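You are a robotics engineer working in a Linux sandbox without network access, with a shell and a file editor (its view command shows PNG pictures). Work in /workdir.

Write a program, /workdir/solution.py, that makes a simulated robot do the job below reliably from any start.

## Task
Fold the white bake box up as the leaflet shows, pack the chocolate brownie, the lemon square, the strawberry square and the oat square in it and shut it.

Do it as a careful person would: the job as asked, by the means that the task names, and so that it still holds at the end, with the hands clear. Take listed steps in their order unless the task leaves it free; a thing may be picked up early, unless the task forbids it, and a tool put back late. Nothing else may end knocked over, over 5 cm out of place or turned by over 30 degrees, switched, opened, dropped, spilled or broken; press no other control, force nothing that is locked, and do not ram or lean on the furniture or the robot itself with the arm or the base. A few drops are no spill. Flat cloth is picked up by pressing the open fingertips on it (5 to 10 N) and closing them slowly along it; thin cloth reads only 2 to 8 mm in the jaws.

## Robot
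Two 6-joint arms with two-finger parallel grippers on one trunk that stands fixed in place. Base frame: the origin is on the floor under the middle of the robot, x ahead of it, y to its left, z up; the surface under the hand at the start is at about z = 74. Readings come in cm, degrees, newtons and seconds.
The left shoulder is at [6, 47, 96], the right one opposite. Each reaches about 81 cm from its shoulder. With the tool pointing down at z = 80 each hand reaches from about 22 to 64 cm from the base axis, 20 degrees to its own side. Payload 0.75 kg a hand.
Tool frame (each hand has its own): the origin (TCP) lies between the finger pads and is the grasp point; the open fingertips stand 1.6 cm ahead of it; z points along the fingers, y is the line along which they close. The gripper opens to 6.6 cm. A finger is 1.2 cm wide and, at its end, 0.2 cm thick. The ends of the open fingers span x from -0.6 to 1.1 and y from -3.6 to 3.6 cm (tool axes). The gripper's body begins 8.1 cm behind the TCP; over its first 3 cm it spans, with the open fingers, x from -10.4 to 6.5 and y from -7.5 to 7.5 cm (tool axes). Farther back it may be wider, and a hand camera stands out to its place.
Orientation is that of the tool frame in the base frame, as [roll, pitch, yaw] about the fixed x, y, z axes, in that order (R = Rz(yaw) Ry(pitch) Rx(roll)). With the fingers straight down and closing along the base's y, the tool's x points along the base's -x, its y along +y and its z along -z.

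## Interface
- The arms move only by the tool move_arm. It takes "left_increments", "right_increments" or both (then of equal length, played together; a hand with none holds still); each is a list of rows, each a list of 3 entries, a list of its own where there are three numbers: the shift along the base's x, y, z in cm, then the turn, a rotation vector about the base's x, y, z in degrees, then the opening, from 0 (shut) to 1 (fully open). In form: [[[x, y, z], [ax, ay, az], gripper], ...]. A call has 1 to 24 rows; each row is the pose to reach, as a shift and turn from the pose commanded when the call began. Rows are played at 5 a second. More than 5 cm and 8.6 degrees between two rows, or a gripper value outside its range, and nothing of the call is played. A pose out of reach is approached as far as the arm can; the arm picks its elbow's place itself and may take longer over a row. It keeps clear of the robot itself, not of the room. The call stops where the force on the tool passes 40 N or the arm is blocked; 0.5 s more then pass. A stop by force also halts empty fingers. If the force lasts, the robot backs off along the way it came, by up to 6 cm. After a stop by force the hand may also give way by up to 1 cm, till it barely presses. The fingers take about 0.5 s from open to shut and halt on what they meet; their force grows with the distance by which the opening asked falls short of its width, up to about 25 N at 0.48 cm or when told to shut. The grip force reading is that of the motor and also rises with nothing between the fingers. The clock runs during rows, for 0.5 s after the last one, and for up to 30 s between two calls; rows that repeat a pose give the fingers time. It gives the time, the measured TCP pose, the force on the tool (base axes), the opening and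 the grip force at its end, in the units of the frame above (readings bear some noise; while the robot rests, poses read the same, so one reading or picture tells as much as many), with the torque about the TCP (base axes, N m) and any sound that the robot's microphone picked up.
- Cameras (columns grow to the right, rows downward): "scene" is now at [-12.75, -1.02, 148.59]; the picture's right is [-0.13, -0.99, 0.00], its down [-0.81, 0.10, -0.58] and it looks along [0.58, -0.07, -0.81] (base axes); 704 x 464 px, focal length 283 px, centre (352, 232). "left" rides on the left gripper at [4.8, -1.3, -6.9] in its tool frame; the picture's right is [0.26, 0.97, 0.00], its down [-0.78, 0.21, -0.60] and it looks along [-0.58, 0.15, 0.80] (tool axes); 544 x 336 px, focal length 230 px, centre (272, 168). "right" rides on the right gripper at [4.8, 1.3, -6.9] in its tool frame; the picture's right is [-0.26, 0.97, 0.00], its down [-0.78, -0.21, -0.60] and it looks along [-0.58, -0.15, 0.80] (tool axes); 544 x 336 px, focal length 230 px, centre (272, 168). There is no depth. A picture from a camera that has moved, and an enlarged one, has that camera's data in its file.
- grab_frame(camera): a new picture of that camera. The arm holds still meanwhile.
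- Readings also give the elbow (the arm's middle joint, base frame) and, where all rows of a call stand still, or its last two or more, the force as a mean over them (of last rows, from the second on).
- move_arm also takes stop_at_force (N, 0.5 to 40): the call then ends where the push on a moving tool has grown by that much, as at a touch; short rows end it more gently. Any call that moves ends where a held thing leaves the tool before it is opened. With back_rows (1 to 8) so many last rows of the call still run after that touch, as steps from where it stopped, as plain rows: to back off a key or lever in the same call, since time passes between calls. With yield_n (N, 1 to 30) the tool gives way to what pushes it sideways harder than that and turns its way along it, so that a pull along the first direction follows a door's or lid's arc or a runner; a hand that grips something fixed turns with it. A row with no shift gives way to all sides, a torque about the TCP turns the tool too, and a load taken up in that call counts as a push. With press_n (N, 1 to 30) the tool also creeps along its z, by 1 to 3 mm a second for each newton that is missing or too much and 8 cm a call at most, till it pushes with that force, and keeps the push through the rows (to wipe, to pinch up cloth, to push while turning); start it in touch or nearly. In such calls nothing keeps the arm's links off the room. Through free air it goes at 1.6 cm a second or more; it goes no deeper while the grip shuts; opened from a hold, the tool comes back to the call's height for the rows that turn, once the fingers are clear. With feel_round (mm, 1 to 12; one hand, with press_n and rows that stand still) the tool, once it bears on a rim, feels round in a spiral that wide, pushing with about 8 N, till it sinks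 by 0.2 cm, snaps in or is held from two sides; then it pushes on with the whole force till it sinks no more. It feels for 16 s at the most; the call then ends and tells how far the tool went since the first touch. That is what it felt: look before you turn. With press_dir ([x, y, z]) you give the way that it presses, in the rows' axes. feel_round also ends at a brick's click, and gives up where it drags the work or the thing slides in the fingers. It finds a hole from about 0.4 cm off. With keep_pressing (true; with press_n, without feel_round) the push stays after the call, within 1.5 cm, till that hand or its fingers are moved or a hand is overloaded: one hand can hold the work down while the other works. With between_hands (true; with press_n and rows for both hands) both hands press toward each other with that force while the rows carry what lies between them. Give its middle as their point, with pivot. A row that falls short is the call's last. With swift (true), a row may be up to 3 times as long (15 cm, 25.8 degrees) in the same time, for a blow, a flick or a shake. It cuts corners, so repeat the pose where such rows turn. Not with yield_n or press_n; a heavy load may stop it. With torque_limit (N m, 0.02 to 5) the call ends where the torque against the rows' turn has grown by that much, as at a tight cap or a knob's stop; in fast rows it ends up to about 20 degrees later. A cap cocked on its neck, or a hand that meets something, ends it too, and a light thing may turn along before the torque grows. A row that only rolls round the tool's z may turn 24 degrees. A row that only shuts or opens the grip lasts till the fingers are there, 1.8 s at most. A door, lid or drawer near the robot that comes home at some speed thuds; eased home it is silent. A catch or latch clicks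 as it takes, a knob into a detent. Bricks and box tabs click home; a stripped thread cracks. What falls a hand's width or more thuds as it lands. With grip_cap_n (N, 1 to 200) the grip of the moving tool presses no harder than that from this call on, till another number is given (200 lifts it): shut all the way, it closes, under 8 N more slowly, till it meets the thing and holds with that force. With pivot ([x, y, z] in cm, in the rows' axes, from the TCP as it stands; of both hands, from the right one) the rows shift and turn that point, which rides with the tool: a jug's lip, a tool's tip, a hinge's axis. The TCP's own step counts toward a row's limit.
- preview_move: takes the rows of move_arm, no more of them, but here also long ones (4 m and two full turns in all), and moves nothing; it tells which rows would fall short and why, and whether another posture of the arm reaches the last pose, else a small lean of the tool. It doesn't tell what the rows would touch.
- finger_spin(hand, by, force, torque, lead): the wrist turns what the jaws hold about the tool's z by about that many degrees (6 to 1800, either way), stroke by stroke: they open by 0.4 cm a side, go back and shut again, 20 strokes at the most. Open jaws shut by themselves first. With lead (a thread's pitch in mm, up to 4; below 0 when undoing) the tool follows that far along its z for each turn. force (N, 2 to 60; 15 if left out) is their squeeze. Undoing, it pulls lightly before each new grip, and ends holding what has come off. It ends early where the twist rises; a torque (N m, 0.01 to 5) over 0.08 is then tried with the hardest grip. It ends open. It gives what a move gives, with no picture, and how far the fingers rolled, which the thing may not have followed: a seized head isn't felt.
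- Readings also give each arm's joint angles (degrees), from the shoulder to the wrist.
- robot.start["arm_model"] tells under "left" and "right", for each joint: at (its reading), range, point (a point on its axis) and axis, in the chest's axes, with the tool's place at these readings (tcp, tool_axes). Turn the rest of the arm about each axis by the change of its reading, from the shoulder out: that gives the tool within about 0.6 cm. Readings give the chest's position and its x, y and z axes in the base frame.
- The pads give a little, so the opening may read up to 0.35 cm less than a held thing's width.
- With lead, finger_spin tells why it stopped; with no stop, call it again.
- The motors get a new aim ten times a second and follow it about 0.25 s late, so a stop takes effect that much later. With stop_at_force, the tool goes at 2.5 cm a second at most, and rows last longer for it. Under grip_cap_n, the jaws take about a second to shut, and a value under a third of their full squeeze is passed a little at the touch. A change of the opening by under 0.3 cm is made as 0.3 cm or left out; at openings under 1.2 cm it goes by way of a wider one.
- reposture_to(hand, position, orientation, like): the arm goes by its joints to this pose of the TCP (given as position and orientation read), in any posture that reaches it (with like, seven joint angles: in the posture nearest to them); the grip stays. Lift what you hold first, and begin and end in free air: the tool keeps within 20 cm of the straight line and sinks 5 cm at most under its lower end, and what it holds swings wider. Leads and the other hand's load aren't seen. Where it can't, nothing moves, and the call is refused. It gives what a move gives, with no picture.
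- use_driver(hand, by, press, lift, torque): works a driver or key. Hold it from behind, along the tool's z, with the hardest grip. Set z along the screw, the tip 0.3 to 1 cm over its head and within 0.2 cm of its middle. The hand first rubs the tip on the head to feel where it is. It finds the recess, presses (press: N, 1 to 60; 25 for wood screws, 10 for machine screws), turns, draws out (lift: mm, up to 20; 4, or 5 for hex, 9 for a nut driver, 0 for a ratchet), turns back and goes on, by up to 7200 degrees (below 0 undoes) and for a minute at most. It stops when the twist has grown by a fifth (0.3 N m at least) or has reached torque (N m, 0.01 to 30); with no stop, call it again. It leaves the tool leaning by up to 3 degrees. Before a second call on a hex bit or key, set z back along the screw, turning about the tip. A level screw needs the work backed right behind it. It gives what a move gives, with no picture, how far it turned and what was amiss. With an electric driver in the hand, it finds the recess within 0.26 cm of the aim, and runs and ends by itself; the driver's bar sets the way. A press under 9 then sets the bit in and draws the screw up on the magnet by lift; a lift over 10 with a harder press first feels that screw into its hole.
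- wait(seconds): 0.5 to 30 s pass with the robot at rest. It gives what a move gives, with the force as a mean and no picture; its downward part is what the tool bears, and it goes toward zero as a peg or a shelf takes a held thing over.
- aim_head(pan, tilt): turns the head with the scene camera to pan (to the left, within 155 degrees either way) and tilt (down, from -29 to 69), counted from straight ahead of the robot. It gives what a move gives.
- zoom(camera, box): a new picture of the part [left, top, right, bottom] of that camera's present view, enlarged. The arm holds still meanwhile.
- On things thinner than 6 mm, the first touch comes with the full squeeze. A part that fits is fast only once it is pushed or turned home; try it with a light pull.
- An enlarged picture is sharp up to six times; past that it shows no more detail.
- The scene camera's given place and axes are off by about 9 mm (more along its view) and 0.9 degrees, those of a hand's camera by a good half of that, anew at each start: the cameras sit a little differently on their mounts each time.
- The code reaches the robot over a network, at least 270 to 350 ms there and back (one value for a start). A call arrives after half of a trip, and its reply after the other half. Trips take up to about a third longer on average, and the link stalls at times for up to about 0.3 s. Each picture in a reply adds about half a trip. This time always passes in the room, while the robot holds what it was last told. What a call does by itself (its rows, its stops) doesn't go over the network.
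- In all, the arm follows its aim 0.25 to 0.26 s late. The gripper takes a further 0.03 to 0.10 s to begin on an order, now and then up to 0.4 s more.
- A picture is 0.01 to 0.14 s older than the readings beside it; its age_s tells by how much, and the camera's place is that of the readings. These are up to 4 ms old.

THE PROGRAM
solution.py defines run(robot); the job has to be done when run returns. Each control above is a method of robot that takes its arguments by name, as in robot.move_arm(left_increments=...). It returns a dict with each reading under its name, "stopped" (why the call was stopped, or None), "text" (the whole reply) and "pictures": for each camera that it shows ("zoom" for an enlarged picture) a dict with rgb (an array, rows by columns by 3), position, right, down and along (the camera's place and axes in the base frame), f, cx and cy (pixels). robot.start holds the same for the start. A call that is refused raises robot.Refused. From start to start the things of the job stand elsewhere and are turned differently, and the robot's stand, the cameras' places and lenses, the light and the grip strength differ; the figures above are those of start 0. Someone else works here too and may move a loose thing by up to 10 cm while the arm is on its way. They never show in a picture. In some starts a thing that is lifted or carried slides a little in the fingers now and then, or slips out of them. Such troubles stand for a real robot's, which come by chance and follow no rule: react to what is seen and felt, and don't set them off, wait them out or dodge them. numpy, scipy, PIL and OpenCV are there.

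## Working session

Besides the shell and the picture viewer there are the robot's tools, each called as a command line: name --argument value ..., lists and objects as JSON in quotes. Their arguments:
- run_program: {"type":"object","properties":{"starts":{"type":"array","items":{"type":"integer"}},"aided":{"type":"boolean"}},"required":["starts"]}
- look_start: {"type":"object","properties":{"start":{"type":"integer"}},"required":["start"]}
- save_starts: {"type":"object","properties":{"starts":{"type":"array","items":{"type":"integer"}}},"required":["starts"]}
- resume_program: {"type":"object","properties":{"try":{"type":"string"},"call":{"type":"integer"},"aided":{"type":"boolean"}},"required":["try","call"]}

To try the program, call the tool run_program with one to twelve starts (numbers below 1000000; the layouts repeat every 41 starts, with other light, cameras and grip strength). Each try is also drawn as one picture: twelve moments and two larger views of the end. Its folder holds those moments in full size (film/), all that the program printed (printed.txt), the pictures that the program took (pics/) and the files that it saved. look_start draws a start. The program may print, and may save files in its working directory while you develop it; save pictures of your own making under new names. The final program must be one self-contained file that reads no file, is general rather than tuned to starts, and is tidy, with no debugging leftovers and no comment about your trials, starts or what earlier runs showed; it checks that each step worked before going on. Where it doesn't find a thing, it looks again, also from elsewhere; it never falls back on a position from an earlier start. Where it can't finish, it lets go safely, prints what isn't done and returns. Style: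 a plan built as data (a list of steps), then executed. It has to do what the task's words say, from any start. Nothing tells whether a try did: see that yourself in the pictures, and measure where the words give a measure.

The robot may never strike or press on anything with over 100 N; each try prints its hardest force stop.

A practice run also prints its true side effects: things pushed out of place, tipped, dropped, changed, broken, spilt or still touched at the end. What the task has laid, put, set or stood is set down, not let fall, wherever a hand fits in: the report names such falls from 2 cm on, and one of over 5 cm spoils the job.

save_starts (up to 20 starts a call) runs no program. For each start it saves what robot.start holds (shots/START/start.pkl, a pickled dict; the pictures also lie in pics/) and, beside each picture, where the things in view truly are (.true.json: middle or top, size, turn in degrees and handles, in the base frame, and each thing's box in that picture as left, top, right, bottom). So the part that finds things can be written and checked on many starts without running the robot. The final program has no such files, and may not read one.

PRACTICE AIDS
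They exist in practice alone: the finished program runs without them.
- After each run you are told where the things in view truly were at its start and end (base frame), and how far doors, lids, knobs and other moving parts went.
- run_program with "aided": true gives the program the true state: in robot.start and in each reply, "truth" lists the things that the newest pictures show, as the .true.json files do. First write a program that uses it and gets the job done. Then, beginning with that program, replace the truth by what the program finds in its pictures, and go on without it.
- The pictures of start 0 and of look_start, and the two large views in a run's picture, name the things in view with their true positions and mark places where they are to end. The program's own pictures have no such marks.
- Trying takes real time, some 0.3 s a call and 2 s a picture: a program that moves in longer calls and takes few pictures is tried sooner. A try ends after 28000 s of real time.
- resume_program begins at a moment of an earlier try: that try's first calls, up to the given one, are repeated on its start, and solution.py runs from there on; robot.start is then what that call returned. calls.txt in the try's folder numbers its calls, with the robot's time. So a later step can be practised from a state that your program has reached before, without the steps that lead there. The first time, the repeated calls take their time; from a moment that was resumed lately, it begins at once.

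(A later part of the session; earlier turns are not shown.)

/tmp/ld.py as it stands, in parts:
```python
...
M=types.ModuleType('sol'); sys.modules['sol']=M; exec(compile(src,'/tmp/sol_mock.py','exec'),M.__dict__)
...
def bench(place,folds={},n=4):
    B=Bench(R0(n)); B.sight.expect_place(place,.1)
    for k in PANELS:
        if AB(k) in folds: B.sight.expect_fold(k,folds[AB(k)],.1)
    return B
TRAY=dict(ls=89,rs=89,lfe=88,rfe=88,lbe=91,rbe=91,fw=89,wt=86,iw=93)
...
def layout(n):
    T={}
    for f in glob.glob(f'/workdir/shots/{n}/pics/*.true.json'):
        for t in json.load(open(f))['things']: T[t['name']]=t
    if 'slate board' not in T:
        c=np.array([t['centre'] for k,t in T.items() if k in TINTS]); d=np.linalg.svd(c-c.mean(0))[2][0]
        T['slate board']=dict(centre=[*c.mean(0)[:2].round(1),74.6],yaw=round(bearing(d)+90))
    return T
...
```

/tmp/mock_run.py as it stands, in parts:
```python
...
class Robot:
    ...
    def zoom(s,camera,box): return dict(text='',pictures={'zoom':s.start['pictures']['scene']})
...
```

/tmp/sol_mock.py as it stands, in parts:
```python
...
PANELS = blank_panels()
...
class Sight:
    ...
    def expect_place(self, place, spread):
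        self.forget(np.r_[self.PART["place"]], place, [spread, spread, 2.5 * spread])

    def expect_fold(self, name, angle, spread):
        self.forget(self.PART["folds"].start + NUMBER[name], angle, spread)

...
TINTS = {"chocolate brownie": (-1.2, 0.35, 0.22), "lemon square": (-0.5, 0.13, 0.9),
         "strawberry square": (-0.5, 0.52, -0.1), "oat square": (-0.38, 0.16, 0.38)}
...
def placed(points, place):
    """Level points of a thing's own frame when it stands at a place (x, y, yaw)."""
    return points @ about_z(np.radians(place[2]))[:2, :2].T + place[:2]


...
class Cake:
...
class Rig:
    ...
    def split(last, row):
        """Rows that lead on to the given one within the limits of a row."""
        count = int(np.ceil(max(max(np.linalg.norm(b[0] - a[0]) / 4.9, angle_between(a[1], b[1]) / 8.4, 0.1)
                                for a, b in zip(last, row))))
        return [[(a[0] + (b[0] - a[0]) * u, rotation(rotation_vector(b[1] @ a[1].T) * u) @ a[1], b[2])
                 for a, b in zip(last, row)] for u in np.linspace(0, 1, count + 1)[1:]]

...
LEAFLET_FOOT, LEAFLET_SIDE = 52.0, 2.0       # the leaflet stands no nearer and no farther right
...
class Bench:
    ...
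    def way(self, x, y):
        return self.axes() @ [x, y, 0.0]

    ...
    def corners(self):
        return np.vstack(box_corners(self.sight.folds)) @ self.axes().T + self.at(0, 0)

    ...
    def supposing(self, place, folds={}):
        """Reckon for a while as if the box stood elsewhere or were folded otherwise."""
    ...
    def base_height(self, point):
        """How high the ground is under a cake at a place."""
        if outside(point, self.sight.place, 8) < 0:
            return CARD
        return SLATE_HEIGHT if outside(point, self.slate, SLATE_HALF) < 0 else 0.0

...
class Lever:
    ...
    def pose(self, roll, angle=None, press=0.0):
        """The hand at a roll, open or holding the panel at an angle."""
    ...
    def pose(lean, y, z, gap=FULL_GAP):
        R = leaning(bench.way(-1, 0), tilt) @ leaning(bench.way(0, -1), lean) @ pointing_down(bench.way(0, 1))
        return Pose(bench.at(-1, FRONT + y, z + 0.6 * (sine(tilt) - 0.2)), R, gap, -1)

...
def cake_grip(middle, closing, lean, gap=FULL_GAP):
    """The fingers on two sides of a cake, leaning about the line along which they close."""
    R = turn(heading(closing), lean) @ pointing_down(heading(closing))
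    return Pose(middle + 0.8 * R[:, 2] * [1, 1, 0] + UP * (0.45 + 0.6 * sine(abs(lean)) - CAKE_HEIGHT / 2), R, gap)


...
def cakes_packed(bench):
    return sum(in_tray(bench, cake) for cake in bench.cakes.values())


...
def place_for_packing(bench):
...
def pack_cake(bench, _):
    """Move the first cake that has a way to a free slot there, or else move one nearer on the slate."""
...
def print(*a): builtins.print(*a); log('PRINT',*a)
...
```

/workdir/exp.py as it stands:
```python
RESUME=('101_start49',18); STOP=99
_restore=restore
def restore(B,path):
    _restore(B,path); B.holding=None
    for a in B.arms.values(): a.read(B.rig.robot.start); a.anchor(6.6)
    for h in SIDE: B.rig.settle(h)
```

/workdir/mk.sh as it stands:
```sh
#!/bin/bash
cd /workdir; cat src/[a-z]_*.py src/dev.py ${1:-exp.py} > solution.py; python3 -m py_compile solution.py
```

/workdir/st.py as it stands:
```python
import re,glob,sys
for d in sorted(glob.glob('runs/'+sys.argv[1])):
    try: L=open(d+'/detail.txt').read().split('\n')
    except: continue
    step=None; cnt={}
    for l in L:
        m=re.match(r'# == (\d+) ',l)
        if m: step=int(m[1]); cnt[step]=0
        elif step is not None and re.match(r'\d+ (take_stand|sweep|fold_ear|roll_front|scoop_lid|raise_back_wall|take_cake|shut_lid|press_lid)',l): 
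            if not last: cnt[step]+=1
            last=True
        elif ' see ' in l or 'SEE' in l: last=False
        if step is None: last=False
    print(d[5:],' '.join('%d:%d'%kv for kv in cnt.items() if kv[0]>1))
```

```bash
cd /workdir; cut -c1-130 $(ls -d runs/1*_start49 | tail -1)/log.txt; grep scoop $(ls -d runs/1*_start49 | tail -1)/detail.txt | cut -c1-130; sed -E 's/(s[LR]-?[0-9]+:[-0-9.]+ ){4,}/... /' /tmp/mock_all.txt | cut -c1-260
```

```text
== 18 crease the lid call 651 t1
  660 see 0.98 at 32.4,4.4,3 box 0.4,-0.1,-0.4 fw=89 wt=84 iw=98 lf=51 ls=89 lfe=86(90?) lbe=91 llw=96 rs=89 rfe=87(90?) rbe=91 rl
  669 see 0.98 at 31.7,3.8,3 box 0.4,-0.0,-0.6
  683 see 0.98  box 0.4,-0.0,-0.3 lid=39
== 19 raise the back wall call 683 t104
  692 see 0.98  box 0.4,-0.1,-0.4 bw=15 lid=51 lfe=86(91)
  698 see 0.97  box 0.5,-0.1,-0.4 bw=37 lid=46 lf=49 lfe=86(91)
== 20 pack the cakes call 698 t168
  725 see 0.97  box 0.4,-0.1,-0.4
  cakes cho -3.4,3.7,3 f0.79 (0.7,-0.0) lem 56.4,-23.6,30 f0.75 (0.6,-0.3) str 52.4,-16.4,40 f0.51 (0.6,-0.2) oat 47.2,-10.1,32 f0
  752 see 0.97  box 0.4,-0.1,-0.4
  cakes cho -3.4,3.7,2 f0.77 (0.7,-0.1) lem 3.5,3.4,2 f0.78 (0.5,-0.1) str 52.5,-16.4,40 f0.50 (0.5,-0.2) oat 47.2,-10.1,32 f0.71 
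  780 see 0.97  box 0.4,-0.1,-0.4
  cakes cho -3.4,3.7,4 f0.76 (0.7,-0.0) lem 3.5,3.4,2 f0.78 (0.5,-0.2) str 3.1,-2.7,2 f0.59 (0.5,-0.1) oat 47.2,-10.1,32 f0.69 (0.
  809 see 0.97  box 0.4,-0.1,-0.4
  cakes cho -3.4,3.7,2 f0.76 (0.7,-0.1) lem 3.6,3.5,2 f0.79 (0.5,-0.2) str 3.2,-2.7,2 f0.58 (0.4,-0.1) oat -3.4,-3.0,2 f0.82 (0.8,
== 21 shut the lid call 815 t383
  826 see 0.97  box 0.4,0.0,-0.2 bw=88 lid=68
  842 see 0.94  box 0.5,-0.2,-0.1 lid=89 lf=91(89?)
== 22 press the lid home call 842 t478
  851 see 0.97  box 0.5,-0.2,0.0 lid=93 lf=85
PRINT The box is folded, packed and shut.
end call 851 t498
677 scoop_lid L -0.1,33.8,0.9 e -0.1,-0.1,0.1 w0.00 g0 F-2,-1,3 box 0.4,-0.0,-0.6 
678 scoop_lid L 0.1,30.4,0.6 e 0.1,0.1,0.2 w0.00 g0 F1,5,-3 box 0.4,-0.0,-0.6 lf=64
679 scoop_lid L 0.0,28.2,8.8 e 0.0,0.3,0.0 w0.00 g0 F1,6,-2 box 0.4,-0.2,-0.6 lf=66 lid=18
681 scoop_lid L -0.1,29.2,12.3 e -0.1,-0.1,0.1 w0.00 g0 F-1,-1,-3 box 0.4,-0.2,-0.6 lf=50 lid=38
0 38,25,0 33,14,10 40,15,0 31,6,0 | cR20:0.41 cR20:0.41 cR20:0.41 cR20:0.41 cR20:0.41 cR20:0.41 cR20:0.41 cR20:0.41 cR20:0.41 cR20:0.41 cR20:0.41 cR20:0.41 cR20:0.41 cR20:0.41 | 
1 38,25,0 38,27,0 31,14,10 40,15,0 31,15,0 | cR26:0.31 cR26:0.31 cR26:0.31 cR26:0.31 cR26:0.31 cR26:0.31 cR26:0.31 cR26:0.31 cR26:0.31 cR26:0.31 cR26:0.31 cR26:0.31 cR26:0.31 cR26:0.31 | 
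2 38,25,0 33,14,10 40,15,0 31,4,0 | cR20:0.46 cR20:0.46 cR20:0.46 cR20:0.46 cR20:0.46 cR20:0.46 cR20:0.46 cR20:0.46 cR20:0.46 cR20:0.46 cR20:0.46 cR20:0.46 cR20:0.46 cR20:0.46 | 
3 44,27,0 44,30,0 36,16,10 43,17,0 38,18,0 | ... | 10 left box -0.0 slide<bring
4 38,25,0 33,14,10 40,15,0 31,4,0 | cR12:0.73 cR12:0.73 cR12:0.73 cR12:0.73 cR12:0.73 cR12:0.73 cR12:0.73 cR12:0.73 cR12:0.73 cR12:0.73 cR12:0.73 cR12:0.73 cR12:0.73 cR12:0.73 | 
5 38,25,0 33,14,10 40,15,0 31,4,0 | cR12:0.73 cR12:0.73 cR12:0.73 cR12:0.73 cR12:0.73 cR12:0.73 cR12:0.73 cR12:0.73 cR12:0.73 cR12:0.73 cR12:0.73 cR12:0.73 cR12:0.73 cR12:0.73 | 
6 38,25,0 33,14,10 40,15,0 31,4,0 | cR12:0.73 cR12:0.73 cR12:0.73 cR12:0.73 cR12:0.73 cR12:0.73 cR12:0.73 cR12:0.73 cR12:0.73 cR12:0.73 cR12:0.73 cR12:0.73 cR12:0.73 cR12:0.73 | 
7 38,25,0 33,14,10 40,15,0 31,4,0 | cR12:0.73 cR12:0.73 cR12:0.73 cR12:0.73 cR12:0.73 cR12:0.73 cR12:0.73 cR12:0.73 cR12:0.73 cR12:0.73 cR12:0.73 cR12:0.73 cR12:0.73 cR12:0.73 | 
8 38,25,0 33,14,10 40,15,0 31,4,0 | cR12:0.73 cR12:0.73 cR12:0.73 cR12:0.73 cR12:0.73 cR12:0.73 cR12:0.73 cR12:0.73 cR12:0.73 cR12:0.73 cR12:0.73 cR12:0.73 cR12:0.73 cR12:0.73 | 
9 38,25,0 33,14,10 40,15,0 31,7,0 | cR20:0.41 cR20:0.41 cR20:0.41 cR20:0.41 cR20:0.41 cR20:0.41 cR20:0.41 cR20:0.41 cR20:0.41 cR20:0.41 cR20:0.41 cR20:0.41 cR20:0.41 cR20:0.41 | 
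10 38,25,0 33,14,10 40,15,0 31,4,0 | cR20:0.46 cR20:0.46 cR20:0.46 cR20:0.46 cR20:0.46 cR20:0.46 cR20:0.46 cR20:0.46 cR20:0.46 cR20:0.46 cR20:0.46 cR20:0.46 cR20:0.46 cR20:0.46 | 
11 38,25,0 33,14,10 40,15,0 31,4,0 | cR12:0.73 cR12:0.73 cR12:0.73 cR12:0.73 cR12:0.73 cR12:0.73 cR12:0.73 cR12:0.73 cR12:0.73 cR12:0.73 cR12:0.73 cR12:0.73 cR12:0.73 cR12:0.73 | 
12 38,25,0 33,14,10 40,15,0 31,4,0 | cR12:0.73 cR12:0.73 cR12:0.73 cR12:0.73 cR12:0.73 cR12:0.73 cR12:0.73 cR12:0.73 cR12:0.73 cR12:0.73 cR12:0.73 cR12:0.73 cR12:0.73 cR12:0.73 | 
13 38,25,0 33,14,10 40,15,0 31,4,0 | cR12:0.73 cR12:0.73 cR12:0.73 cR12:0.73 cR12:0.73 cR12:0.73 cR12:0.73 cR12:0.73 cR12:0.73 cR12:0.73 cR12:0.73 cR12:0.73 cR12:0.73 cR12:0.73 | 
```

```bash
cd /workdir; : > exp.py; ./mk.sh; cat > packsim.py <<'EOF'
import sys
from ld import *
def sim(n,seed):
    rng=np.random.default_rng(seed*100+n); T=layout(n); B=bench((38,15,0),{**TRAY,'llw':94,'rlw':94,'lf':52})
    sl=T['slate board']; s0=np.array([*sl['centre'][:2],sl['yaw']]); d=np.r_[rng.normal(0,2,2),rng.normal(0,20)]*(seed>0)
    B.slate=s0+d
    B.cakes={k:Cake(np.r_[placed(np.array(T[k]['centre'][:2])-s0[:2],np.r_[B.slate[:2],d[2]]),76.2],T[k]['yaw']+d[2],.8) for k in TINTS}
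    B.near_edge={3:29.5,12:22.5}.get(n,17); b=T['white bake box']
    with B.supposing([*b['centre'][:2],b['yaw']],dict.fromkeys(PANELS,0)): B.far_edge=max(LEAFLET_FOOT,B.corners()[:,0].max()-5)
    pl=place_for_packing(B); out='%d.%d far %.0f %s'%(n,seed,max(c.middle[0] for c in B.cakes.values()),pl.round())
    B.sight.expect_place(pl+np.r_[rng.uniform(-.3,1),rng.uniform(-1,.8),rng.uniform(0,4)],.1); B.sight.expect_fold('back wall',37,.1); B.sight.expect_fold('lid',47,.1)
    def take(B,cake,way):
        nonlocal out
        out+=' %s%d:%.2f'%(way.hand[0].upper(),way.lean,way.merit); D['cake']=cake; D['way']=way
        return cake_grip(cake.middle,way.closing_there,way.lean),np.zeros(3)
    def lay(B,hand,pose):
        nonlocal out
        D['cake'].yaw=D['way'].closing_here
        if B.base_height(pose.tip)>1: out+='(relay)'
    D={}; M.take_cake=take; M.lay_cake=lay
    for _ in range(14):
        if cakes_packed(B)==4: return out
        try: M.pack_cake(B,0)
        except Trouble as t: return out+' FAIL '+str(t)
    return out+' FAIL tries'
for a in sys.argv[1:]:
    n,seed=map(int,a.split('.')); print(sim(n,seed),flush=True)
EOF
sleep 100; tail -n 6 /tmp/mock_all.txt | sed -E 's/([cs][LR]-?[0-9]+:[-0-9.]+ ){4,}/... /' | cut -c1-200; (timeout 450 python3 packsim.py $(seq -f %g.0 0 2 19) > /tmp/p0.txt 2>&1 & timeout 450 python3 packsim.py $(seq -f %g.0 1 2 19) > /tmp/p1.txt 2>&1; wait); cat /tmp/p0.txt /tmp/p1.txt | cut -c1-200
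```

```text
11 38,25,0 33,14,10 40,15,0 31,4,0 | ... | 
12 38,25,0 33,14,10 40,15,0 31,4,0 | ... | 
13 38,25,0 33,14,10 40,15,0 31,4,0 | ... | 
14 38,25,0 33,17,20 40,15,0 31,16,0 | ... | 
15 38,25,0 33,14,10 40,15,0 31,4,0 | ... | 
16 38,25,0 33,14,10 40,15,0 31,8,0 | ... | 
0.0 far 55 [31.  6.  0.] R12:0.61 R1:0.68 R-1:0.78 L-26:0.62
2.0 far 64 [31.  4.  0.] R-36:0.68 R1:0.73 R-1:0.81 R1:0.79
4.0 far 57 [31.  4.  0.] R-36:0.60 R-1:0.81 R1:0.69 R-1:0.77
6.0 far 53 [31.  4.  0.] R12:0.53 R12:0.61 R-1:0.81 R1:0.79
8.0 far 62 [31.  4.  0.] R12:0.53 R12:0.61 R-1:0.81 R1:0.79
10.0 far 63 [31.  4.  0.] R-31:0.60 R1:0.71 R-1:0.81 R-1:0.78
12.0 far 66 [31.  4.  0.] R-1:0.81 R1:0.79 R12:0.61 R-31:0.46
14.0 far 49 [31. 16.  0.] R-20:0.29 L-41:0.28 L20:0.75 L1:0.79
16.0 far 55 [31.  8.  0.] R26:0.10 R1:0.79 L-26:0.62 L-26:0.55
18.0 far 42 [31. 10.  0.] L-26:0.91 R-20:0.29 R12:0.53 R12:0.61
1.0 far 40 [31. 15.  0.] R26:0.10 R12:0.35 L-31:0.31 L12:0.82
3.0 far 45 [38. 18.  0.] L-41:0.68 L-12:0.96 R20:0.61(relay) L12:0.61 R20:0.61(relay) L12:0.61
5.0 far 54 [31.  4.  0.] R-31:0.88 R1:0.75 R-1:0.81 R1:0.79
7.0 far 50 [31.  4.  0.] R-31:0.84 R1:0.75 R-1:0.81 R1:0.79
9.0 far 64 [31.  7.  0.] R-20:0.29 R12:0.53 R1:0.79 L-26:0.56
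11.0 far 57 [31.  4.  0.] R-26:0.90 R1:0.71 R-1:0.81 R-1:0.78
13.0 far 54 [31.  4.  0.] R-26:0.91 R-1:0.77 R-1:0.81 R1:0.79
15.0 far 57 [31.  4.  0.] R12:0.53 R12:0.61 R-1:0.81 R1:0.79
17.0 far 44 [31.  4.  0.] R-31:0.78 R1:0.75 R-1:0.81 R1:0.79
19.0 far 54 [31.  4.  0.] R-31:0.83 R1:0.73 R-1:0.81 R-1:0.78
```

```bash
cd /workdir; cp solution.py old/sol_107.py; cp solution.py /tmp/sol_mock.py; sed 's/from ld import/from ld import/' packsim.py > /tmp/packsim.py; (cd /tmp; for s in 1 2 3; do python3 /tmp/packsim.py $(seq -f %g.$s 0 19); done > /tmp/p2.txt 2>&1) >/dev/null 2>&1 & 
cd /workdir; wc -c exp.py
```

```text
0 exp.py
```

run_program --starts '[20,21,22,23,24,25,26,27]' --aided true

```text
start 20: the program ran to its end; ended at 2345 s after 981 calls; force stops 0; side effects: none; picture: runs/107_start20/film.png
truly, at the start (base frame, cm): white bake box middle [40.6, 6.2, 74.2], turned 10.0 degrees; chocolate brownie middle [31.1, -19.2, 76.2], turned -93.0 degrees; white bake box inside top [40.5, 6.4, 74.3], turned 10.0 degrees; lemon square middle [39.3, -19.2, 76.2], turned -100.0 degrees; strawberry square middle [47.4, -20.8, 76.2], turned -94.0 degrees; oat square middle [55.7, -20.8, 76.2], turned -98.0 degrees; white bake box left side middle [30.1, 4.4, 74.2], turned to -0.0 degrees (shut 90.0, open 0.0); white bake box left front ear middle [32.1, -6.7, 74.2], turned to -0.0 degrees (shut 90.0, open 0.0); white bake box front wall middle [42.5, -4.7, 74.2], turned to -0.0 degrees (shut 90.0, open 0.0); slate board middle [43.4, -20.0, 74.6], turned -96.0 degrees; white bake box wall top middle [43.0, -7.5, 74.2], turned to 0.0 degrees (shut 90.0, open 0.0); white bake box left back ear middle [28.2, 15.3, 74.1], turned to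 0.0 degrees (shut 90.0, open 0.0); white bake box back wall middle [38.6, 17.2, 74.2], turned to 0.0 degrees (shut 90.0, open 0.0); white bake box inner wall middle [43.5, -10.2, 74.1], turned to 0.0 degrees (shut 90.0, open 0.0); white bake box right side middle [51.0, 8.1, 74.2], turned to 0.0 degrees (shut 90.0, open 0.0); white bake box right front ear middle [53.0, -3.0, 74.2], turned to -0.0 degrees (shut 90.0, open 0.0)
truly, at the end (base frame, cm): white bake box middle [33.0, 3.3, 74.1], turned 4.0 degrees; chocolate brownie middle [29.7, 6.4, 75.3], turned 94.0 degrees; white bake box inside top [33.0, 3.5, 74.3], turned 4.0 degrees; lemon square middle [36.0, 7.3, 75.3], turned -86.0 degrees; strawberry square middle [36.5, 1.0, 75.3], turned -87.0 degrees; oat square middle [30.3, 0.7, 75.3], turned -86.0 degrees
truly, parts that move: white bake box left side turns from 90 (shut) to 0 (open) degrees: -0 at the start, -0 to 141.9 on the way, 89.4 at the end; white bake box left front ear turns from 90 (shut) to 0 (open) degrees: -0 at the start, -11.6 to 159 on the way, 89.6 at the end; white bake box front wall turns from 90 (shut) to 0 (open) degrees: -0 at the start, -1.9 to 90.7 on the way, 89.5 at the end; white bake box wall top turns from 90 (shut) to 0 (open) degrees: 0 at the start, -0.2 to 80.3 on the way, 78.4 at the end; white bake box left back ear turns from 90 (shut) to 0 (open) degrees: 0 at the start, -11.9 to 171.8 on the way, 89.4 at the end; white bake box back wall turns from 90 (shut) to 0 (open) degrees: 0 at the start, -1.6 to 90.5 on the way, 87.3 at the end; white bake box inner wall turns from 90 (shut) to 0 (open) degrees: 0 at the start, 0 to 153.3 on the way, 100.6 at the end; white bake box right side turns from 90 (shut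) to 0 (open) degrees: 0 at the start, 0 to 142.9 on the way, 89.3 at the end
The box is folded, packed and shut.

start 21: the program ran to its end; ended at 2418 s after 973 calls; force stops 2, the hardest at 43 N; side effects: none; picture: runs/107_start21/film.png
truly, at the start (base frame, cm): white bake box middle [36.1, 28.1, 74.1], turned 31.0 degrees; chocolate brownie middle [46.1, -29.7, 76.2], turned -11.0 degrees; white bake box inside top [36.0, 28.2, 74.3], turned 31.0 degrees; lemon square middle [47.3, -21.6, 76.2], turned -18.0 degrees; strawberry square middle [50.1, -13.8, 76.2], turned -12.0 degrees; oat square middle [51.3, -5.7, 76.2], turned -16.0 degrees; white bake box left front ear middle [32.9, 13.0, 74.1], turned to -0.0 degrees (shut 90.0, open 0.0); white bake box wall top middle [43.3, 16.2, 74.1], turned to -0.0 degrees (shut 90.0, open 0.0); white bake box front wall middle [41.9, 18.6, 74.1], turned to -0.0 degrees (shut 90.0, open 0.0); white bake box inner wall middle [44.7, 13.8, 74.1], turned to 0.0 degrees (shut 90.0, open 0.0); white bake box left side middle [27.0, 22.6, 74.1], turned to 0.0 degrees (shut 90.0, open 0.0); slate board middle [48.7, -17.7, 74.6], turned -14.0 degrees; white bake box right front ear middle [51.0, 24.0, 74.1], turned to -0.0 degrees (shut 90.0, open 0.0); white bake box left back ear middle [21.3, 32.1, 74.1], turned to 0.0 degrees (shut 90.0, open 0.0); white bake box right side middle [45.2, 33.6, 74.1], turned to -0.0 degrees (shut 90.0, open 0.0); white bake box back wall middle [30.3, 37.6, 74.1], turned to -0.0 degrees (shut 90.0, open 0.0)
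truly, at the end (base frame, cm): white bake box middle [31.6, 3.1, 74.1], turned 2.0 degrees; chocolate brownie middle [28.2, 6.8, 75.3], turned 2.0 degrees; white bake box inside top [31.6, 3.2, 74.3], turned 2.0 degrees; lemon square middle [34.7, 0.4, 75.3], turned -177.0 degrees; strawberry square middle [28.4, 0.3, 75.3], turned 3.0 degrees; cutlery cup middle [42.7, -73.0, 79.0], turned -90.0 degrees
truly, parts that move: white bake box left front ear turns from 90 (shut) to 0 (open) degrees: -0 at the start, -14.2 to 159.8 on the way, 89.6 at the end; white bake box wall top turns from 90 (shut) to 0 (open) degrees: -0 at the start, -0.1 to 82.3 on the way, 80.6 at the end; white bake box front wall turns from 90 (shut) to 0 (open) degrees: -0 at the start, -2.9 to 92.6 on the way, 89.5 at the end; white bake box inner wall turns from 90 (shut) to 0 (open) degrees: 0 at the start, -0.1 to 145.7 on the way, 98.4 at the end; white bake box left side turns from 90 (shut) to 0 (open) degrees: 0 at the start, 0 to 143.1 on the way, 89.1 at the end; white bake box right front ear turns from 90 (shut) to 0 (open) degrees: -0 at the start, -16.6 to 159.9 on the way, 89.6 at the end; white bake box left back ear turns from 90 (shut) to 0 (open) degrees: 0 at the start, -14.4 to 171.6 on the way, 89.4 at the end; white bake box right side turns from 90 (shut) to 0 (open) degrees: -0 at the start, -0 to 144.3 on the way, 89.5 at the end
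The box is folded, packed and shut.

start 22: the program ran to its end; ended at 2230 s after 896 calls; force stops 2, the hardest at 40 N; side effects: none; picture: runs/107_start22/film.png
truly, at the start (base frame, cm): white bake box middle [35.5, 21.0, 74.1], turned -39.0 degrees; chocolate brownie middle [40.9, -8.0, 76.2], turned -162.0 degrees; white bake box inside top [35.6, 21.1, 74.3], turned -39.0 degrees; lemon square middle [43.8, -15.7, 76.2], turned -169.0 degrees; strawberry square middle [45.2, -23.8, 76.2], turned -163.0 degrees; oat square middle [48.2, -31.5, 76.2], turned -167.0 degrees; white bake box right front ear middle [36.5, 5.6, 74.1], turned to -0.0 degrees (shut 90.0, open 0.0); white bake box front wall middle [28.4, 12.4, 74.1], turned to -0.0 degrees (shut 90.0, open 0.0); white bake box wall top middle [26.6, 10.3, 74.1], turned to -0.0 degrees (shut 90.0, open 0.0); white bake box inner wall middle [24.9, 8.2, 74.1], turned to 0.0 degrees (shut 90.0, open 0.0); white bake box right side middle [43.7, 14.3, 74.1], turned to 0.0 degrees (shut 90.0, open 0.0); slate board middle [44.5, -19.8, 74.6], turned -165.0 degrees; white bake box left side middle [27.3, 27.8, 74.1], turned to 0.0 degrees (shut 90.0, open 0.0); white bake box right back ear middle [50.7, 22.8, 74.1], turned to 0.0 degrees (shut 90.0, open 0.0); white bake box back wall middle [42.5, 29.6, 74.1], turned to -0.0 degrees (shut 90.0, open 0.0); white bake box left back ear middle [34.3, 36.3, 74.1], turned to 0.0 degrees (shut 90.0, open 0.0)
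truly, at the end (base frame, cm): white bake box middle [32.5, 6.0, 74.1], turned 4.0 degrees; chocolate brownie middle [35.6, 9.6, 75.3], turned -86.0 degrees; lemon square middle [29.2, 9.1, 75.3], turned -87.0 degrees; strawberry square middle [35.7, 3.3, 75.3], turned -86.0 degrees; oat square middle [29.8, 2.9, 75.3], turned 94.0 degrees; cutlery cup middle [42.7, -83.0, 79.0], turned -90.0 degrees
truly, parts that move: white bake box right front ear turns from 90 (shut) to 0 (open) degrees: -0 at the start, -15.6 to 158.6 on the way, 89.6 at the end; white bake box front wall turns from 90 (shut) to 0 (open) degrees: -0 at the start, -2.8 to 90.8 on the way, 89.4 at the end; white bake box wall top turns from 90 (shut) to 0 (open) degrees: -0 at the start, -0.1 to 86.2 on the way, 85.5 at the end; white bake box inner wall turns from 90 (shut) to 0 (open) degrees: 0 at the start, -0.1 to 143.7 on the way, 93.6 at the end; white bake box right side turns from 90 (shut) to 0 (open) degrees: 0 at the start, 0 to 144 on the way, 89.6 at the end; white bake box left side turns from 90 (shut) to 0 (open) degrees: 0 at the start, 0 to 143.6 on the way, 89.5 at the end; white bake box right back ear turns from 90 (shut) to 0 (open) degrees: 0 at the start, -15.8 to 171.5 on the way, 89.9 at the end; white bake box back wall turns from 90 (shut) to 0 (open) degrees: -0 at the start, -1.6 to 90.5 on the way, 87.8 at the end
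The box is folded, packed and shut.

start 23: the program ran to its end; ended at 2209 s after 928 calls; force stops 0; side effects: none; picture: runs/107_start23/film.png
truly, at the start (base frame, cm): white bake box middle [33.5, 1.3, 74.1], turned 11.0 degrees; chocolate brownie middle [29.6, -28.2, 76.2], turned -68.0 degrees; white bake box inside top [33.4, 1.5, 74.3], turned 11.0 degrees; lemon square middle [37.1, -24.8, 76.2], turned -75.0 degrees; strawberry square middle [45.2, -22.9, 76.2], turned -69.0 degrees; oat square middle [52.7, -19.5, 76.2], turned -73.0 degrees; white bake box right side middle [43.9, 3.3, 74.1], turned to 0.0 degrees (shut 90.0, open 0.0); white bake box back wall middle [31.4, 12.3, 74.1], turned to -0.0 degrees (shut 90.0, open 0.0); white bake box front wall middle [35.5, -9.6, 74.1], turned to -0.0 degrees (shut 90.0, open 0.0); white bake box left side middle [23.0, -0.6, 74.1], turned to 0.0 degrees (shut 90.0, open 0.0); white bake box right back ear middle [41.8, 14.2, 74.1], turned to 0.0 degrees (shut 90.0, open 0.0); white bake box right front ear middle [46.0, -7.7, 74.1], turned to -0.0 degrees (shut 90.0, open 0.0); white bake box wall top middle [36.0, -12.3, 74.1], turned to -0.0 degrees (shut 90.0, open 0.0); white bake box left back ear middle [21.0, 10.2, 74.1], turned to 0.0 degrees (shut 90.0, open 0.0); white bake box left front ear middle [25.1, -11.7, 74.1], turned to -0.0 degrees (shut 90.0, open 0.0); white bake box inner wall middle [36.6, -15.0, 74.1], turned to 0.0 degrees (shut 90.0, open 0.0)
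truly, at the end (base frame, cm): white bake box middle [31.9, 3.4, 74.1], turned 1.0 degrees; cutlery cup middle [42.7, -88.0, 79.0], turned -90.0 degrees
truly, parts that move: white bake box right side turns from 90 (shut) to 0 (open) degrees: 0 at the start, 0 to 143.2 on the way, 89.2 at the end; white bake box back wall turns from 90 (shut) to 0 (open) degrees: -0 at the start, -1.9 to 90.6 on the way, 88.1 at the end; white bake box front wall turns from 90 (shut) to 0 (open) degrees: -0 at the start, -3.6 to 99.5 on the way, 89.5 at the end; white bake box left side turns from 90 (shut) to 0 (open) degrees: 0 at the start, 0 to 142 on the way, 89.2 at the end; white bake box right back ear turns from 90 (shut) to 0 (open) degrees: 0 at the start, -13.9 to 171.8 on the way, 89.4 at the end; white bake box right front ear turns from 90 (shut) to 0 (open) degrees: -0 at the start, -13.7 to 159.7 on the way, 89.6 at the end; white bake box wall top turns from 90 (shut) to 0 (open) degrees: -0 at the start, -0.8 to 81.6 on the way, 79.9 at the end; white bake box left back ear turns from 90 (shut) to 0 (open) degrees: 0 at the start, -12.1 to 171.7 on the way, 89.8 at the end
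The box is folded, packed and shut.

start 24: the program ran to its end; ended at 2218 s after 901 calls; force stops 0; side effects: none; picture: runs/107_start24/film.png
truly, at the start (base frame, cm): white bake box middle [39.1, 4.7, 74.1], turned -6.0 degrees; chocolate brownie middle [47.6, -31.3, 76.2], turned -55.0 degrees; white bake box inside top [39.2, 4.9, 74.3], turned -6.0 degrees; lemon square middle [54.1, -26.2, 76.2], turned -62.0 degrees; strawberry square middle [61.5, -22.5, 76.2], turned -56.0 degrees; oat square middle [68.0, -17.5, 76.2], turned -60.0 degrees; white bake box left side middle [28.6, 5.8, 74.1], turned to 0.0 degrees (shut 90.0, open 0.0); white bake box front wall middle [38.0, -6.3, 74.1], turned to -0.0 degrees (shut 90.0, open 0.0); white bake box left front ear middle [27.4, -5.4, 74.1], turned to -0.0 degrees (shut 90.0, open 0.0); white bake box wall top middle [37.7, -9.1, 74.1], turned to -0.0 degrees (shut 90.0, open 0.0); white bake box back wall middle [40.3, 15.8, 74.1], turned to -0.0 degrees (shut 90.0, open 0.0); white bake box inner wall middle [37.4, -11.9, 74.1], turned to 0.0 degrees (shut 90.0, open 0.0); white bake box right side middle [49.7, 3.6, 74.1], turned to 0.0 degrees (shut 90.0, open 0.0); white bake box left back ear middle [29.7, 16.8, 74.1], turned to 0.0 degrees (shut 90.0, open 0.0); white bake box right front ear middle [48.5, -7.5, 74.1], turned to -0.0 degrees (shut 90.0, open 0.0); white bake box right back ear middle [50.8, 14.7, 74.1], turned to 0.0 degrees (shut 90.0, open 0.0)
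truly, at the end (base frame, cm): white bake box middle [32.6, 3.0, 74.1], turned 2.0 degrees
truly, parts that move: white bake box left side turns from 90 (shut) to 0 (open) degrees: 0 at the start, 0 to 141.5 on the way, 89.6 at the end; white bake box front wall turns from 90 (shut) to 0 (open) degrees: -0 at the start, -3.1 to 95.2 on the way, 89.5 at the end; white bake box left front ear turns from 90 (shut) to 0 (open) degrees: -0 at the start, -10.9 to 159.1 on the way, 89.6 at the end; white bake box wall top turns from 90 (shut) to 0 (open) degrees: -0 at the start, -0.2 to 80.9 on the way, 79.3 at the end; white bake box back wall turns from 90 (shut) to 0 (open) degrees: -0 at the start, -1.5 to 90.6 on the way, 87.5 at the end; white bake box inner wall turns from 90 (shut) to 0 (open) degrees: 0 at the start, 0 to 145.8 on the way, 99.8 at the end; white bake box right side turns from 90 (shut) to 0 (open) degrees: 0 at the start, 0 to 142.5 on the way, 89 at the end; white bake box left back ear turns from 90 (shut) to 0 (open) degrees: 0 at the start, -11.1 to 172 on the way, 91.6 at the end
The box is folded, packed and shut.

start 25: the program ran to its end; ended at 3489 s after 1398 calls; force stops 3, the hardest at 50 N; side effects: none; picture: runs/107_start25/film.png
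truly, at the start (base frame, cm): white bake box middle [38.4, 15.9, 74.1], turned 21.0 degrees; chocolate brownie middle [55.7, -14.7, 76.2], turned 138.0 degrees; white bake box inside top [38.4, 16.0, 74.3], turned 21.0 degrees; lemon square middle [50.4, -21.1, 76.2], turned 131.0 degrees; strawberry square middle [44.1, -26.3, 76.2], turned 137.0 degrees; oat square middle [38.8, -32.7, 76.2], turned 133.0 degrees; white bake box left front ear middle [32.6, 1.5, 74.1], turned to -0.0 degrees (shut 90.0, open 0.0); white bake box front wall middle [42.5, 5.5, 74.1], turned to -0.0 degrees (shut 90.0, open 0.0); white bake box wall top middle [43.5, 2.9, 74.1], turned to -0.0 degrees (shut 90.0, open 0.0); white bake box inner wall middle [44.5, 0.3, 74.1], turned to -0.0 degrees (shut 90.0, open 0.0); white bake box left side middle [28.5, 12.0, 74.1], turned to 0.0 degrees (shut 90.0, open 0.0); white bake box right front ear middle [52.4, 9.2, 74.1], turned to -0.0 degrees (shut 90.0, open 0.0); white bake box right side middle [48.3, 19.7, 74.1], turned to -0.0 degrees (shut 90.0, open 0.0); slate board middle [47.2, -23.7, 74.6], turned 135.0 degrees; white bake box left back ear middle [24.5, 22.3, 74.1], turned to 0.0 degrees (shut 90.0, open 0.0); white bake box back wall middle [34.4, 26.2, 74.1], turned to -0.0 degrees (shut 90.0, open 0.0)
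truly, at the end (base frame, cm): white bake box middle [32.5, 3.8, 74.1], turned 3.0 degrees
truly, parts that move: white bake box left front ear turns from 90 (shut) to 0 (open) degrees: -0 at the start, -12.5 to 157.3 on the way, 89.6 at the end; white bake box front wall turns from 90 (shut) to 0 (open) degrees: -0 at the start, -2.1 to 90.9 on the way, 89.5 at the end; white bake box wall top turns from 90 (shut) to 0 (open) degrees: -0 at the start, -0.1 to 81.2 on the way, 79.3 at the end; white bake box inner wall turns from 90 (shut) to 0 (open) degrees: -0 at the start, -0 to 148.8 on the way, 99.7 at the end; white bake box left side turns from 90 (shut) to 0 (open) degrees: 0 at the start, 0 to 142.3 on the way, 89.4 at the end; white bake box right front ear turns from 90 (shut) to 0 (open) degrees: -0 at the start, -15.5 to 158.8 on the way, 89.6 at the end; white bake box right side turns from 90 (shut) to 0 (open) degrees: -0 at the start, -0 to 144 on the way, 89.4 at the end; white bake box left back ear turns from 90 (shut) to 0 (open) degrees: 0 at the start, -12.8 to 170.9 on the way, 89.4 at the end
The box is folded, packed and shut.

start 26: the program ran to its end; ended at 2322 s after 943 calls; force stops 1, the hardest at 52 N; side effects: none; picture: runs/107_start26/film.png
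truly, at the start (base frame, cm): white bake box middle [32.4, 17.2, 74.1], turned -25.0 degrees; chocolate brownie middle [38.9, -21.2, 76.2], turned -90.0 degrees; white bake box inside top [32.4, 17.3, 74.3], turned -25.0 degrees; lemon square middle [47.2, -20.8, 76.2], turned -97.0 degrees; strawberry square middle [55.3, -22.0, 76.2], turned -91.0 degrees; oat square middle [63.5, -21.7, 76.2], turned -95.0 degrees; white bake box front wall middle [27.6, 7.1, 74.1], turned to -0.0 degrees (shut 90.0, open 0.0); white bake box wall top middle [26.4, 4.6, 74.1], turned to -0.0 degrees (shut 90.0, open 0.0); white bake box inner wall middle [25.2, 2.1, 74.1], turned to 0.0 degrees (shut 90.0, open 0.0); white bake box right front ear middle [37.1, 2.4, 74.1], turned to -0.0 degrees (shut 90.0, open 0.0); white bake box right side middle [42.0, 12.6, 74.1], turned to 0.0 degrees (shut 90.0, open 0.0); white bake box left side middle [22.8, 21.7, 74.1], turned to 0.0 degrees (shut 90.0, open 0.0); slate board middle [51.2, -21.4, 74.6], turned -93.0 degrees; white bake box back wall middle [37.2, 27.2, 74.1], turned to -0.0 degrees (shut 90.0, open 0.0); white bake box right back ear middle [46.7, 22.6, 74.1], turned to 0.0 degrees (shut 90.0, open 0.0); white bake box left back ear middle [27.6, 31.7, 74.1], turned to 0.0 degrees (shut 90.0, open 0.0)
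truly, at the end (base frame, cm): white bake box middle [31.8, 3.5, 74.1], turned 1.0 degrees; white bake box inside top [31.8, 3.7, 74.3], turned 1.0 degrees; cutlery cup middle [42.7, -83.0, 79.0], turned -90.0 degrees
truly, parts that move: white bake box front wall turns from 90 (shut) to 0 (open) degrees: -0 at the start, -3.4 to 94.8 on the way, 89.5 at the end; white bake box wall top turns from 90 (shut) to 0 (open) degrees: -0 at the start, -0.2 to 82.5 on the way, 80.7 at the end; white bake box inner wall turns from 90 (shut) to 0 (open) degrees: 0 at the start, 0 to 146.2 on the way, 98.4 at the end; white bake box right front ear turns from 90 (shut) to 0 (open) degrees: -0 at the start, -14.4 to 158.5 on the way, 89.6 at the end; white bake box right side turns from 90 (shut) to 0 (open) degrees: 0 at the start, 0 to 143.5 on the way, 89.1 at the end; white bake box left side turns from 90 (shut) to 0 (open) degrees: 0 at the start, 0 to 142.8 on the way, 89.4 at the end; white bake box back wall turns from 90 (shut) to 0 (open) degrees: -0 at the start, -2 to 90.5 on the way, 87.8 at the end; white bake box right back ear turns from 90 (shut) to 0 (open) degrees: 0 at the start, -14.6 to 171.9 on the way, 89.9 at the end
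The box is folded, packed and shut.

start 27: the program ran to its end; ended at 2538 s after 1047 calls; force stops 1, the hardest at 40 N; side effects: none; picture: runs/107_start27/film.png
truly, at the start (base frame, cm): white bake box middle [39.2, 13.7, 74.1], turned 1.0 degrees; chocolate brownie middle [31.7, -16.3, 76.2], turned -87.0 degrees; white bake box inside top [39.2, 13.8, 74.3], turned 1.0 degrees; lemon square middle [39.9, -15.6, 76.2], turned -94.0 degrees; strawberry square middle [48.1, -16.4, 76.2], turned -88.0 degrees; oat square middle [56.3, -15.6, 76.2], turned -92.0 degrees; white bake box left side middle [28.6, 13.5, 74.1], turned to 0.0 degrees (shut 90.0, open 0.0); slate board middle [44.0, -16.0, 74.6], turned -90.0 degrees; white bake box left front ear middle [28.7, 2.3, 74.1], turned to -0.0 degrees (shut 90.0, open 0.0); white bake box left back ear middle [28.5, 24.6, 74.1], turned to 0.0 degrees (shut 90.0, open 0.0); white bake box front wall middle [39.3, 2.5, 74.1], turned to -0.0 degrees (shut 90.0, open 0.0); white bake box back wall middle [39.1, 24.8, 74.1], turned to -0.0 degrees (shut 90.0, open 0.0); white bake box wall top middle [39.4, -0.2, 74.1], turned to -0.0 degrees (shut 90.0, open 0.0); white bake box right side middle [49.8, 13.8, 74.1], turned to 0.0 degrees (shut 90.0, open 0.0); white bake box inner wall middle [39.4, -3.0, 74.1], turned to 0.0 degrees (shut 90.0, open 0.0); white bake box right front ear middle [50.0, 2.6, 74.1], turned to -0.0 degrees (shut 90.0, open 0.0)
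truly, at the end (base frame, cm): white bake box middle [32.3, 3.4, 74.1], turned 3.0 degrees; white bake box inside top [32.3, 3.5, 74.3], turned 3.0 degrees; cutlery cup middle [47.7, -78.0, 79.0], turned -90.0 degrees
truly, parts that move: white bake box left side turns from 90 (shut) to 0 (open) degrees: 0 at the start, 0 to 143.7 on the way, 89.3 at the end; white bake box left front ear turns from 90 (shut) to 0 (open) degrees: -0 at the start, -16 to 161 on the way, 89.6 at the end; white bake box left back ear turns from 90 (shut) to 0 (open) degrees: 0 at the start, -16.3 to 172 on the way, 89.4 at the end; white bake box front wall turns from 90 (shut) to 0 (open) degrees: -0 at the start, -2.9 to 90.6 on the way, 89.5 at the end; white bake box back wall turns from 90 (shut) to 0 (open) degrees: -0 at the start, -1.5 to 90.5 on the way, 87.7 at the end; white bake box wall top turns from 90 (shut) to 0 (open) degrees: -0 at the start, -0.2 to 81.4 on the way, 79.7 at the end; white bake box right side turns from 90 (shut) to 0 (open) degrees: 0 at the start, 0 to 144 on the way, 89.3 at the end; white bake box inner wall turns from 90 (shut) to 0 (open) degrees: 0 at the start, -0.2 to 149 on the way, 99.3 at the end
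find the flat box: the blank was moved or hardly seen
The box is folded, packed and shut.
```

```bash
cd /workdir; python3 st.py '107_*' | cut -c1-200; grep -c . /tmp/p2.txt; grep "FAIL\|Trace" /tmp/p2.txt | cut -c1-160; for d in runs/107_*; do echo "-- $d"; grep -A1 "!! .*stopped" $d/detail.txt | grep -v '^--' | cut -c1-125; done
```

```text
107_start20 2:3 3:2 4:2 5:2 6:2 7:2 8:2 9:2 10:5 11:4 12:1 13:1 14:2 15:4 16:6 17:4 18:1 19:1 20:4 21:1 22:1
107_start21 2:4 3:3 4:2 5:1 6:2 7:2 8:2 9:2 10:5 11:5 12:1 13:1 14:1 15:5 16:4 17:4 18:1 19:1 20:4 21:1 22:1
107_start22 2:3 3:3 4:2 5:2 6:2 7:2 8:2 9:2 10:4 11:4 12:1 13:1 14:1 15:4 16:4 17:3 18:1 19:1 20:4 21:1 22:1
107_start23 2:3 3:3 4:2 5:1 6:2 7:2 8:2 9:2 10:6 11:4 12:1 13:1 14:1 15:4 16:4 17:3 18:1 19:1 20:4 21:1 22:1
107_start24 2:3 3:2 4:2 5:2 6:2 7:2 8:2 9:2 10:4 11:3 12:1 13:1 14:1 15:4 16:4 17:3 18:1 19:1 20:5 21:1 22:1
107_start25 2:4 3:4 4:2 5:1 6:2 7:2 8:2 9:2 10:6 11:3 12:1 13:1 14:1 15:18 16:17 17:3 18:1 19:1 20:4 21:1 22:1
107_start26 2:3 3:3 4:2 5:1 6:2 7:2 8:2 9:2 10:4 11:5 12:1 13:1 14:1 15:5 16:4 17:3 18:1 19:1 20:4 21:1 22:1
107_start27 2:3 3:3 4:2 5:2 6:2 7:2 8:2 9:2 10:8 11:5 12:1 13:1 14:1 15:4 16:5 17:2 18:1 19:1 20:4 21:1 22:1
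60
8.1 far 73 [31.  4.  0.] R-31:0.72 R1:0.79 R1:0.79 FAIL no hand can take a cake to the box
-- runs/107_start20
  !! 522 stopped in row 4 (right hand): the held thing left the tool; the commanded pose is now the measured one
525 roll_front L -0.2,1.1,0.4 e -0.1,0.1,-0.2 w6.59 g0 F-2,2,15 R -0.6,-8.7,2.5 e 0.4,-0.0,0.7 w1.15 g4 F-4,-11,7 box 0.5,0.1
-- runs/107_start21
  !! 166 stopped in row 4 (left hand): the held thing left the tool; the commanded pose is now the measured one
169 stroke L -8.4,0.1,0.5 e -0.3,-0.0,-0.6 w3.26 g0 F-6,0,15 box -0.3,0.2,-0.3 ls=5
#   !! 405 stopped in row 4 (left hand): the force on the tool passed its limit at 40 N (the readings are from after the 
405 stroke L 0.0,-11.2,1.3 e 0.0,0.0,0.0 w4.35 g0 F-2,2,0 box -0.4,1.1,-0.3 wt=2 fw=4 iw=93
#   !! 572 stopped in row 3 (left hand): the force on the tool passed its limit at 43 N (the readings are from after the 
572 stroke L -9.2,23.3,0.2 e 0.0,0.0,0.0 w5.84 g0 F0,0,5 box -0.5,0.0,0.3 
-- runs/107_start22
#   !! 138 stopped in row 3 (left hand): the force on the tool passed its limit at 40 N (the readings are from after the 
138 stroke L -10.1,0.3,0.4 e 0.0,0.0,0.0 w5.83 g0 F2,-1,0 box 0.3,0.3,0.9 ls=1
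#   !! 526 stopped in row 3 (left hand): the force on the tool passed its limit at 40 N (the readings are from after the 
526 leave_stand L -8.4,23.4,1.8 e 0.0,0.0,0.0 w3.74 g12 F2,0,8 box 0.6,0.1,0.3 
-- runs/107_start23
  !! 497 stopped in row 7 (right hand): the held thing left the tool; the commanded pose is now the measured one
500 roll_front L -0.2,1.2,0.3 e -0.2,0.2,-0.1 w6.59 g0 F-1,-0,16 R -0.9,-8.9,4.6 e 0.1,-0.1,-0.4 w4.35 g1 F3,3,-3 box -0.1,0.
-- runs/107_start24
  !! 450 stopped in row 4 (right hand): the held thing left the tool; the commanded pose is now the measured one
453 roll_front L -0.3,1.4,0.3 e -0.2,0.4,-0.1 w6.55 g0 F0,3,24 R -0.4,-8.8,2.5 e 0.6,-0.1,0.5 w3.09 g2 F-1,-5,5 box -0.5,0.2,
-- runs/107_start25
#   !! 114 stopped in row 4 (left hand): the force on the tool passed its limit at 40 N (the readings are from after the 
114 stroke L 9.7,0.1,1.4 e 0.0,0.0,0.0 w4.88 g0 F-2,1,2 box -0.9,0.6,0.7 rs=9
  !! 504 stopped in row 4 (right hand): the held thing left the tool; the commanded pose is now the measured one
507 roll_front L 0.0,1.0,0.5 e 0.0,0.0,-0.0 w6.60 g0 F-0,1,15 R -0.5,-8.7,2.9 e 0.5,-0.0,0.6 w3.83 g1 F0,-3,5 box -0.5,0.4,0.
#   !! 605 stopped in row 9 (left hand): the force on the tool passed its limit at 40 N (the readings are from after the 
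605 leave_stand L -8.2,23.2,0.9 e 0.0,0.0,0.0 w4.32 g0 F-3,-0,9 box -0.5,0.6,1.5 
#   !! 815 stopped in row 4 (left hand): the force on the tool passed its limit at 50 N (the readings are from after the 
815 stroke L -9.0,23.3,0.3 e 0.0,0.0,0.0 w6.07 g2 F-1,-1,5 box -0.7,0.5,0.5 
-- runs/107_start26
#   !! 316 stopped in row 2 (left hand): the force on the tool passed its limit at 52 N (the readings are from after the 
316 leave_stand L -0.2,-15.2,2.2 e 0.0,0.0,0.0 w4.07 g2 F-0,-0,-0 box -0.5,1.2,0.1 wt=0 iw=39 rfe=83
-- runs/107_start27
#   !! 495 stopped in row 5 (left hand): the force on the tool passed its limit at 40 N (the readings are from after the 
495 stroke L 0.0,-11.3,0.9 e 0.0,0.0,0.0 w5.54 g0 F-1,0,-1 box -0.4,1.1,0.6 lfe=85 lbe=90 wt=2 iw=87
```

```bash
cd /workdir; python3 - <<'EOF'
import cv2,glob,numpy as np
ims=[]
for n in range(20,28):
    f=max(glob.glob(f'runs/107_start{n}/pics/*zoom.png'),key=lambda f:int(f.split('/')[-1].split('_')[0]))
    im=cv2.resize(cv2.imread(f),(420,277),interpolation=cv2.INTER_AREA); cv2.putText(im,str(n),(5,22),0,.8,(0,255,255),2); ims.append(im)
cv2.imwrite('/tmp/m.png',np.vstack([np.hstack(ims[:4]),np.hstack(ims[4:])]))
EOF
```

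```text
(no output)
```

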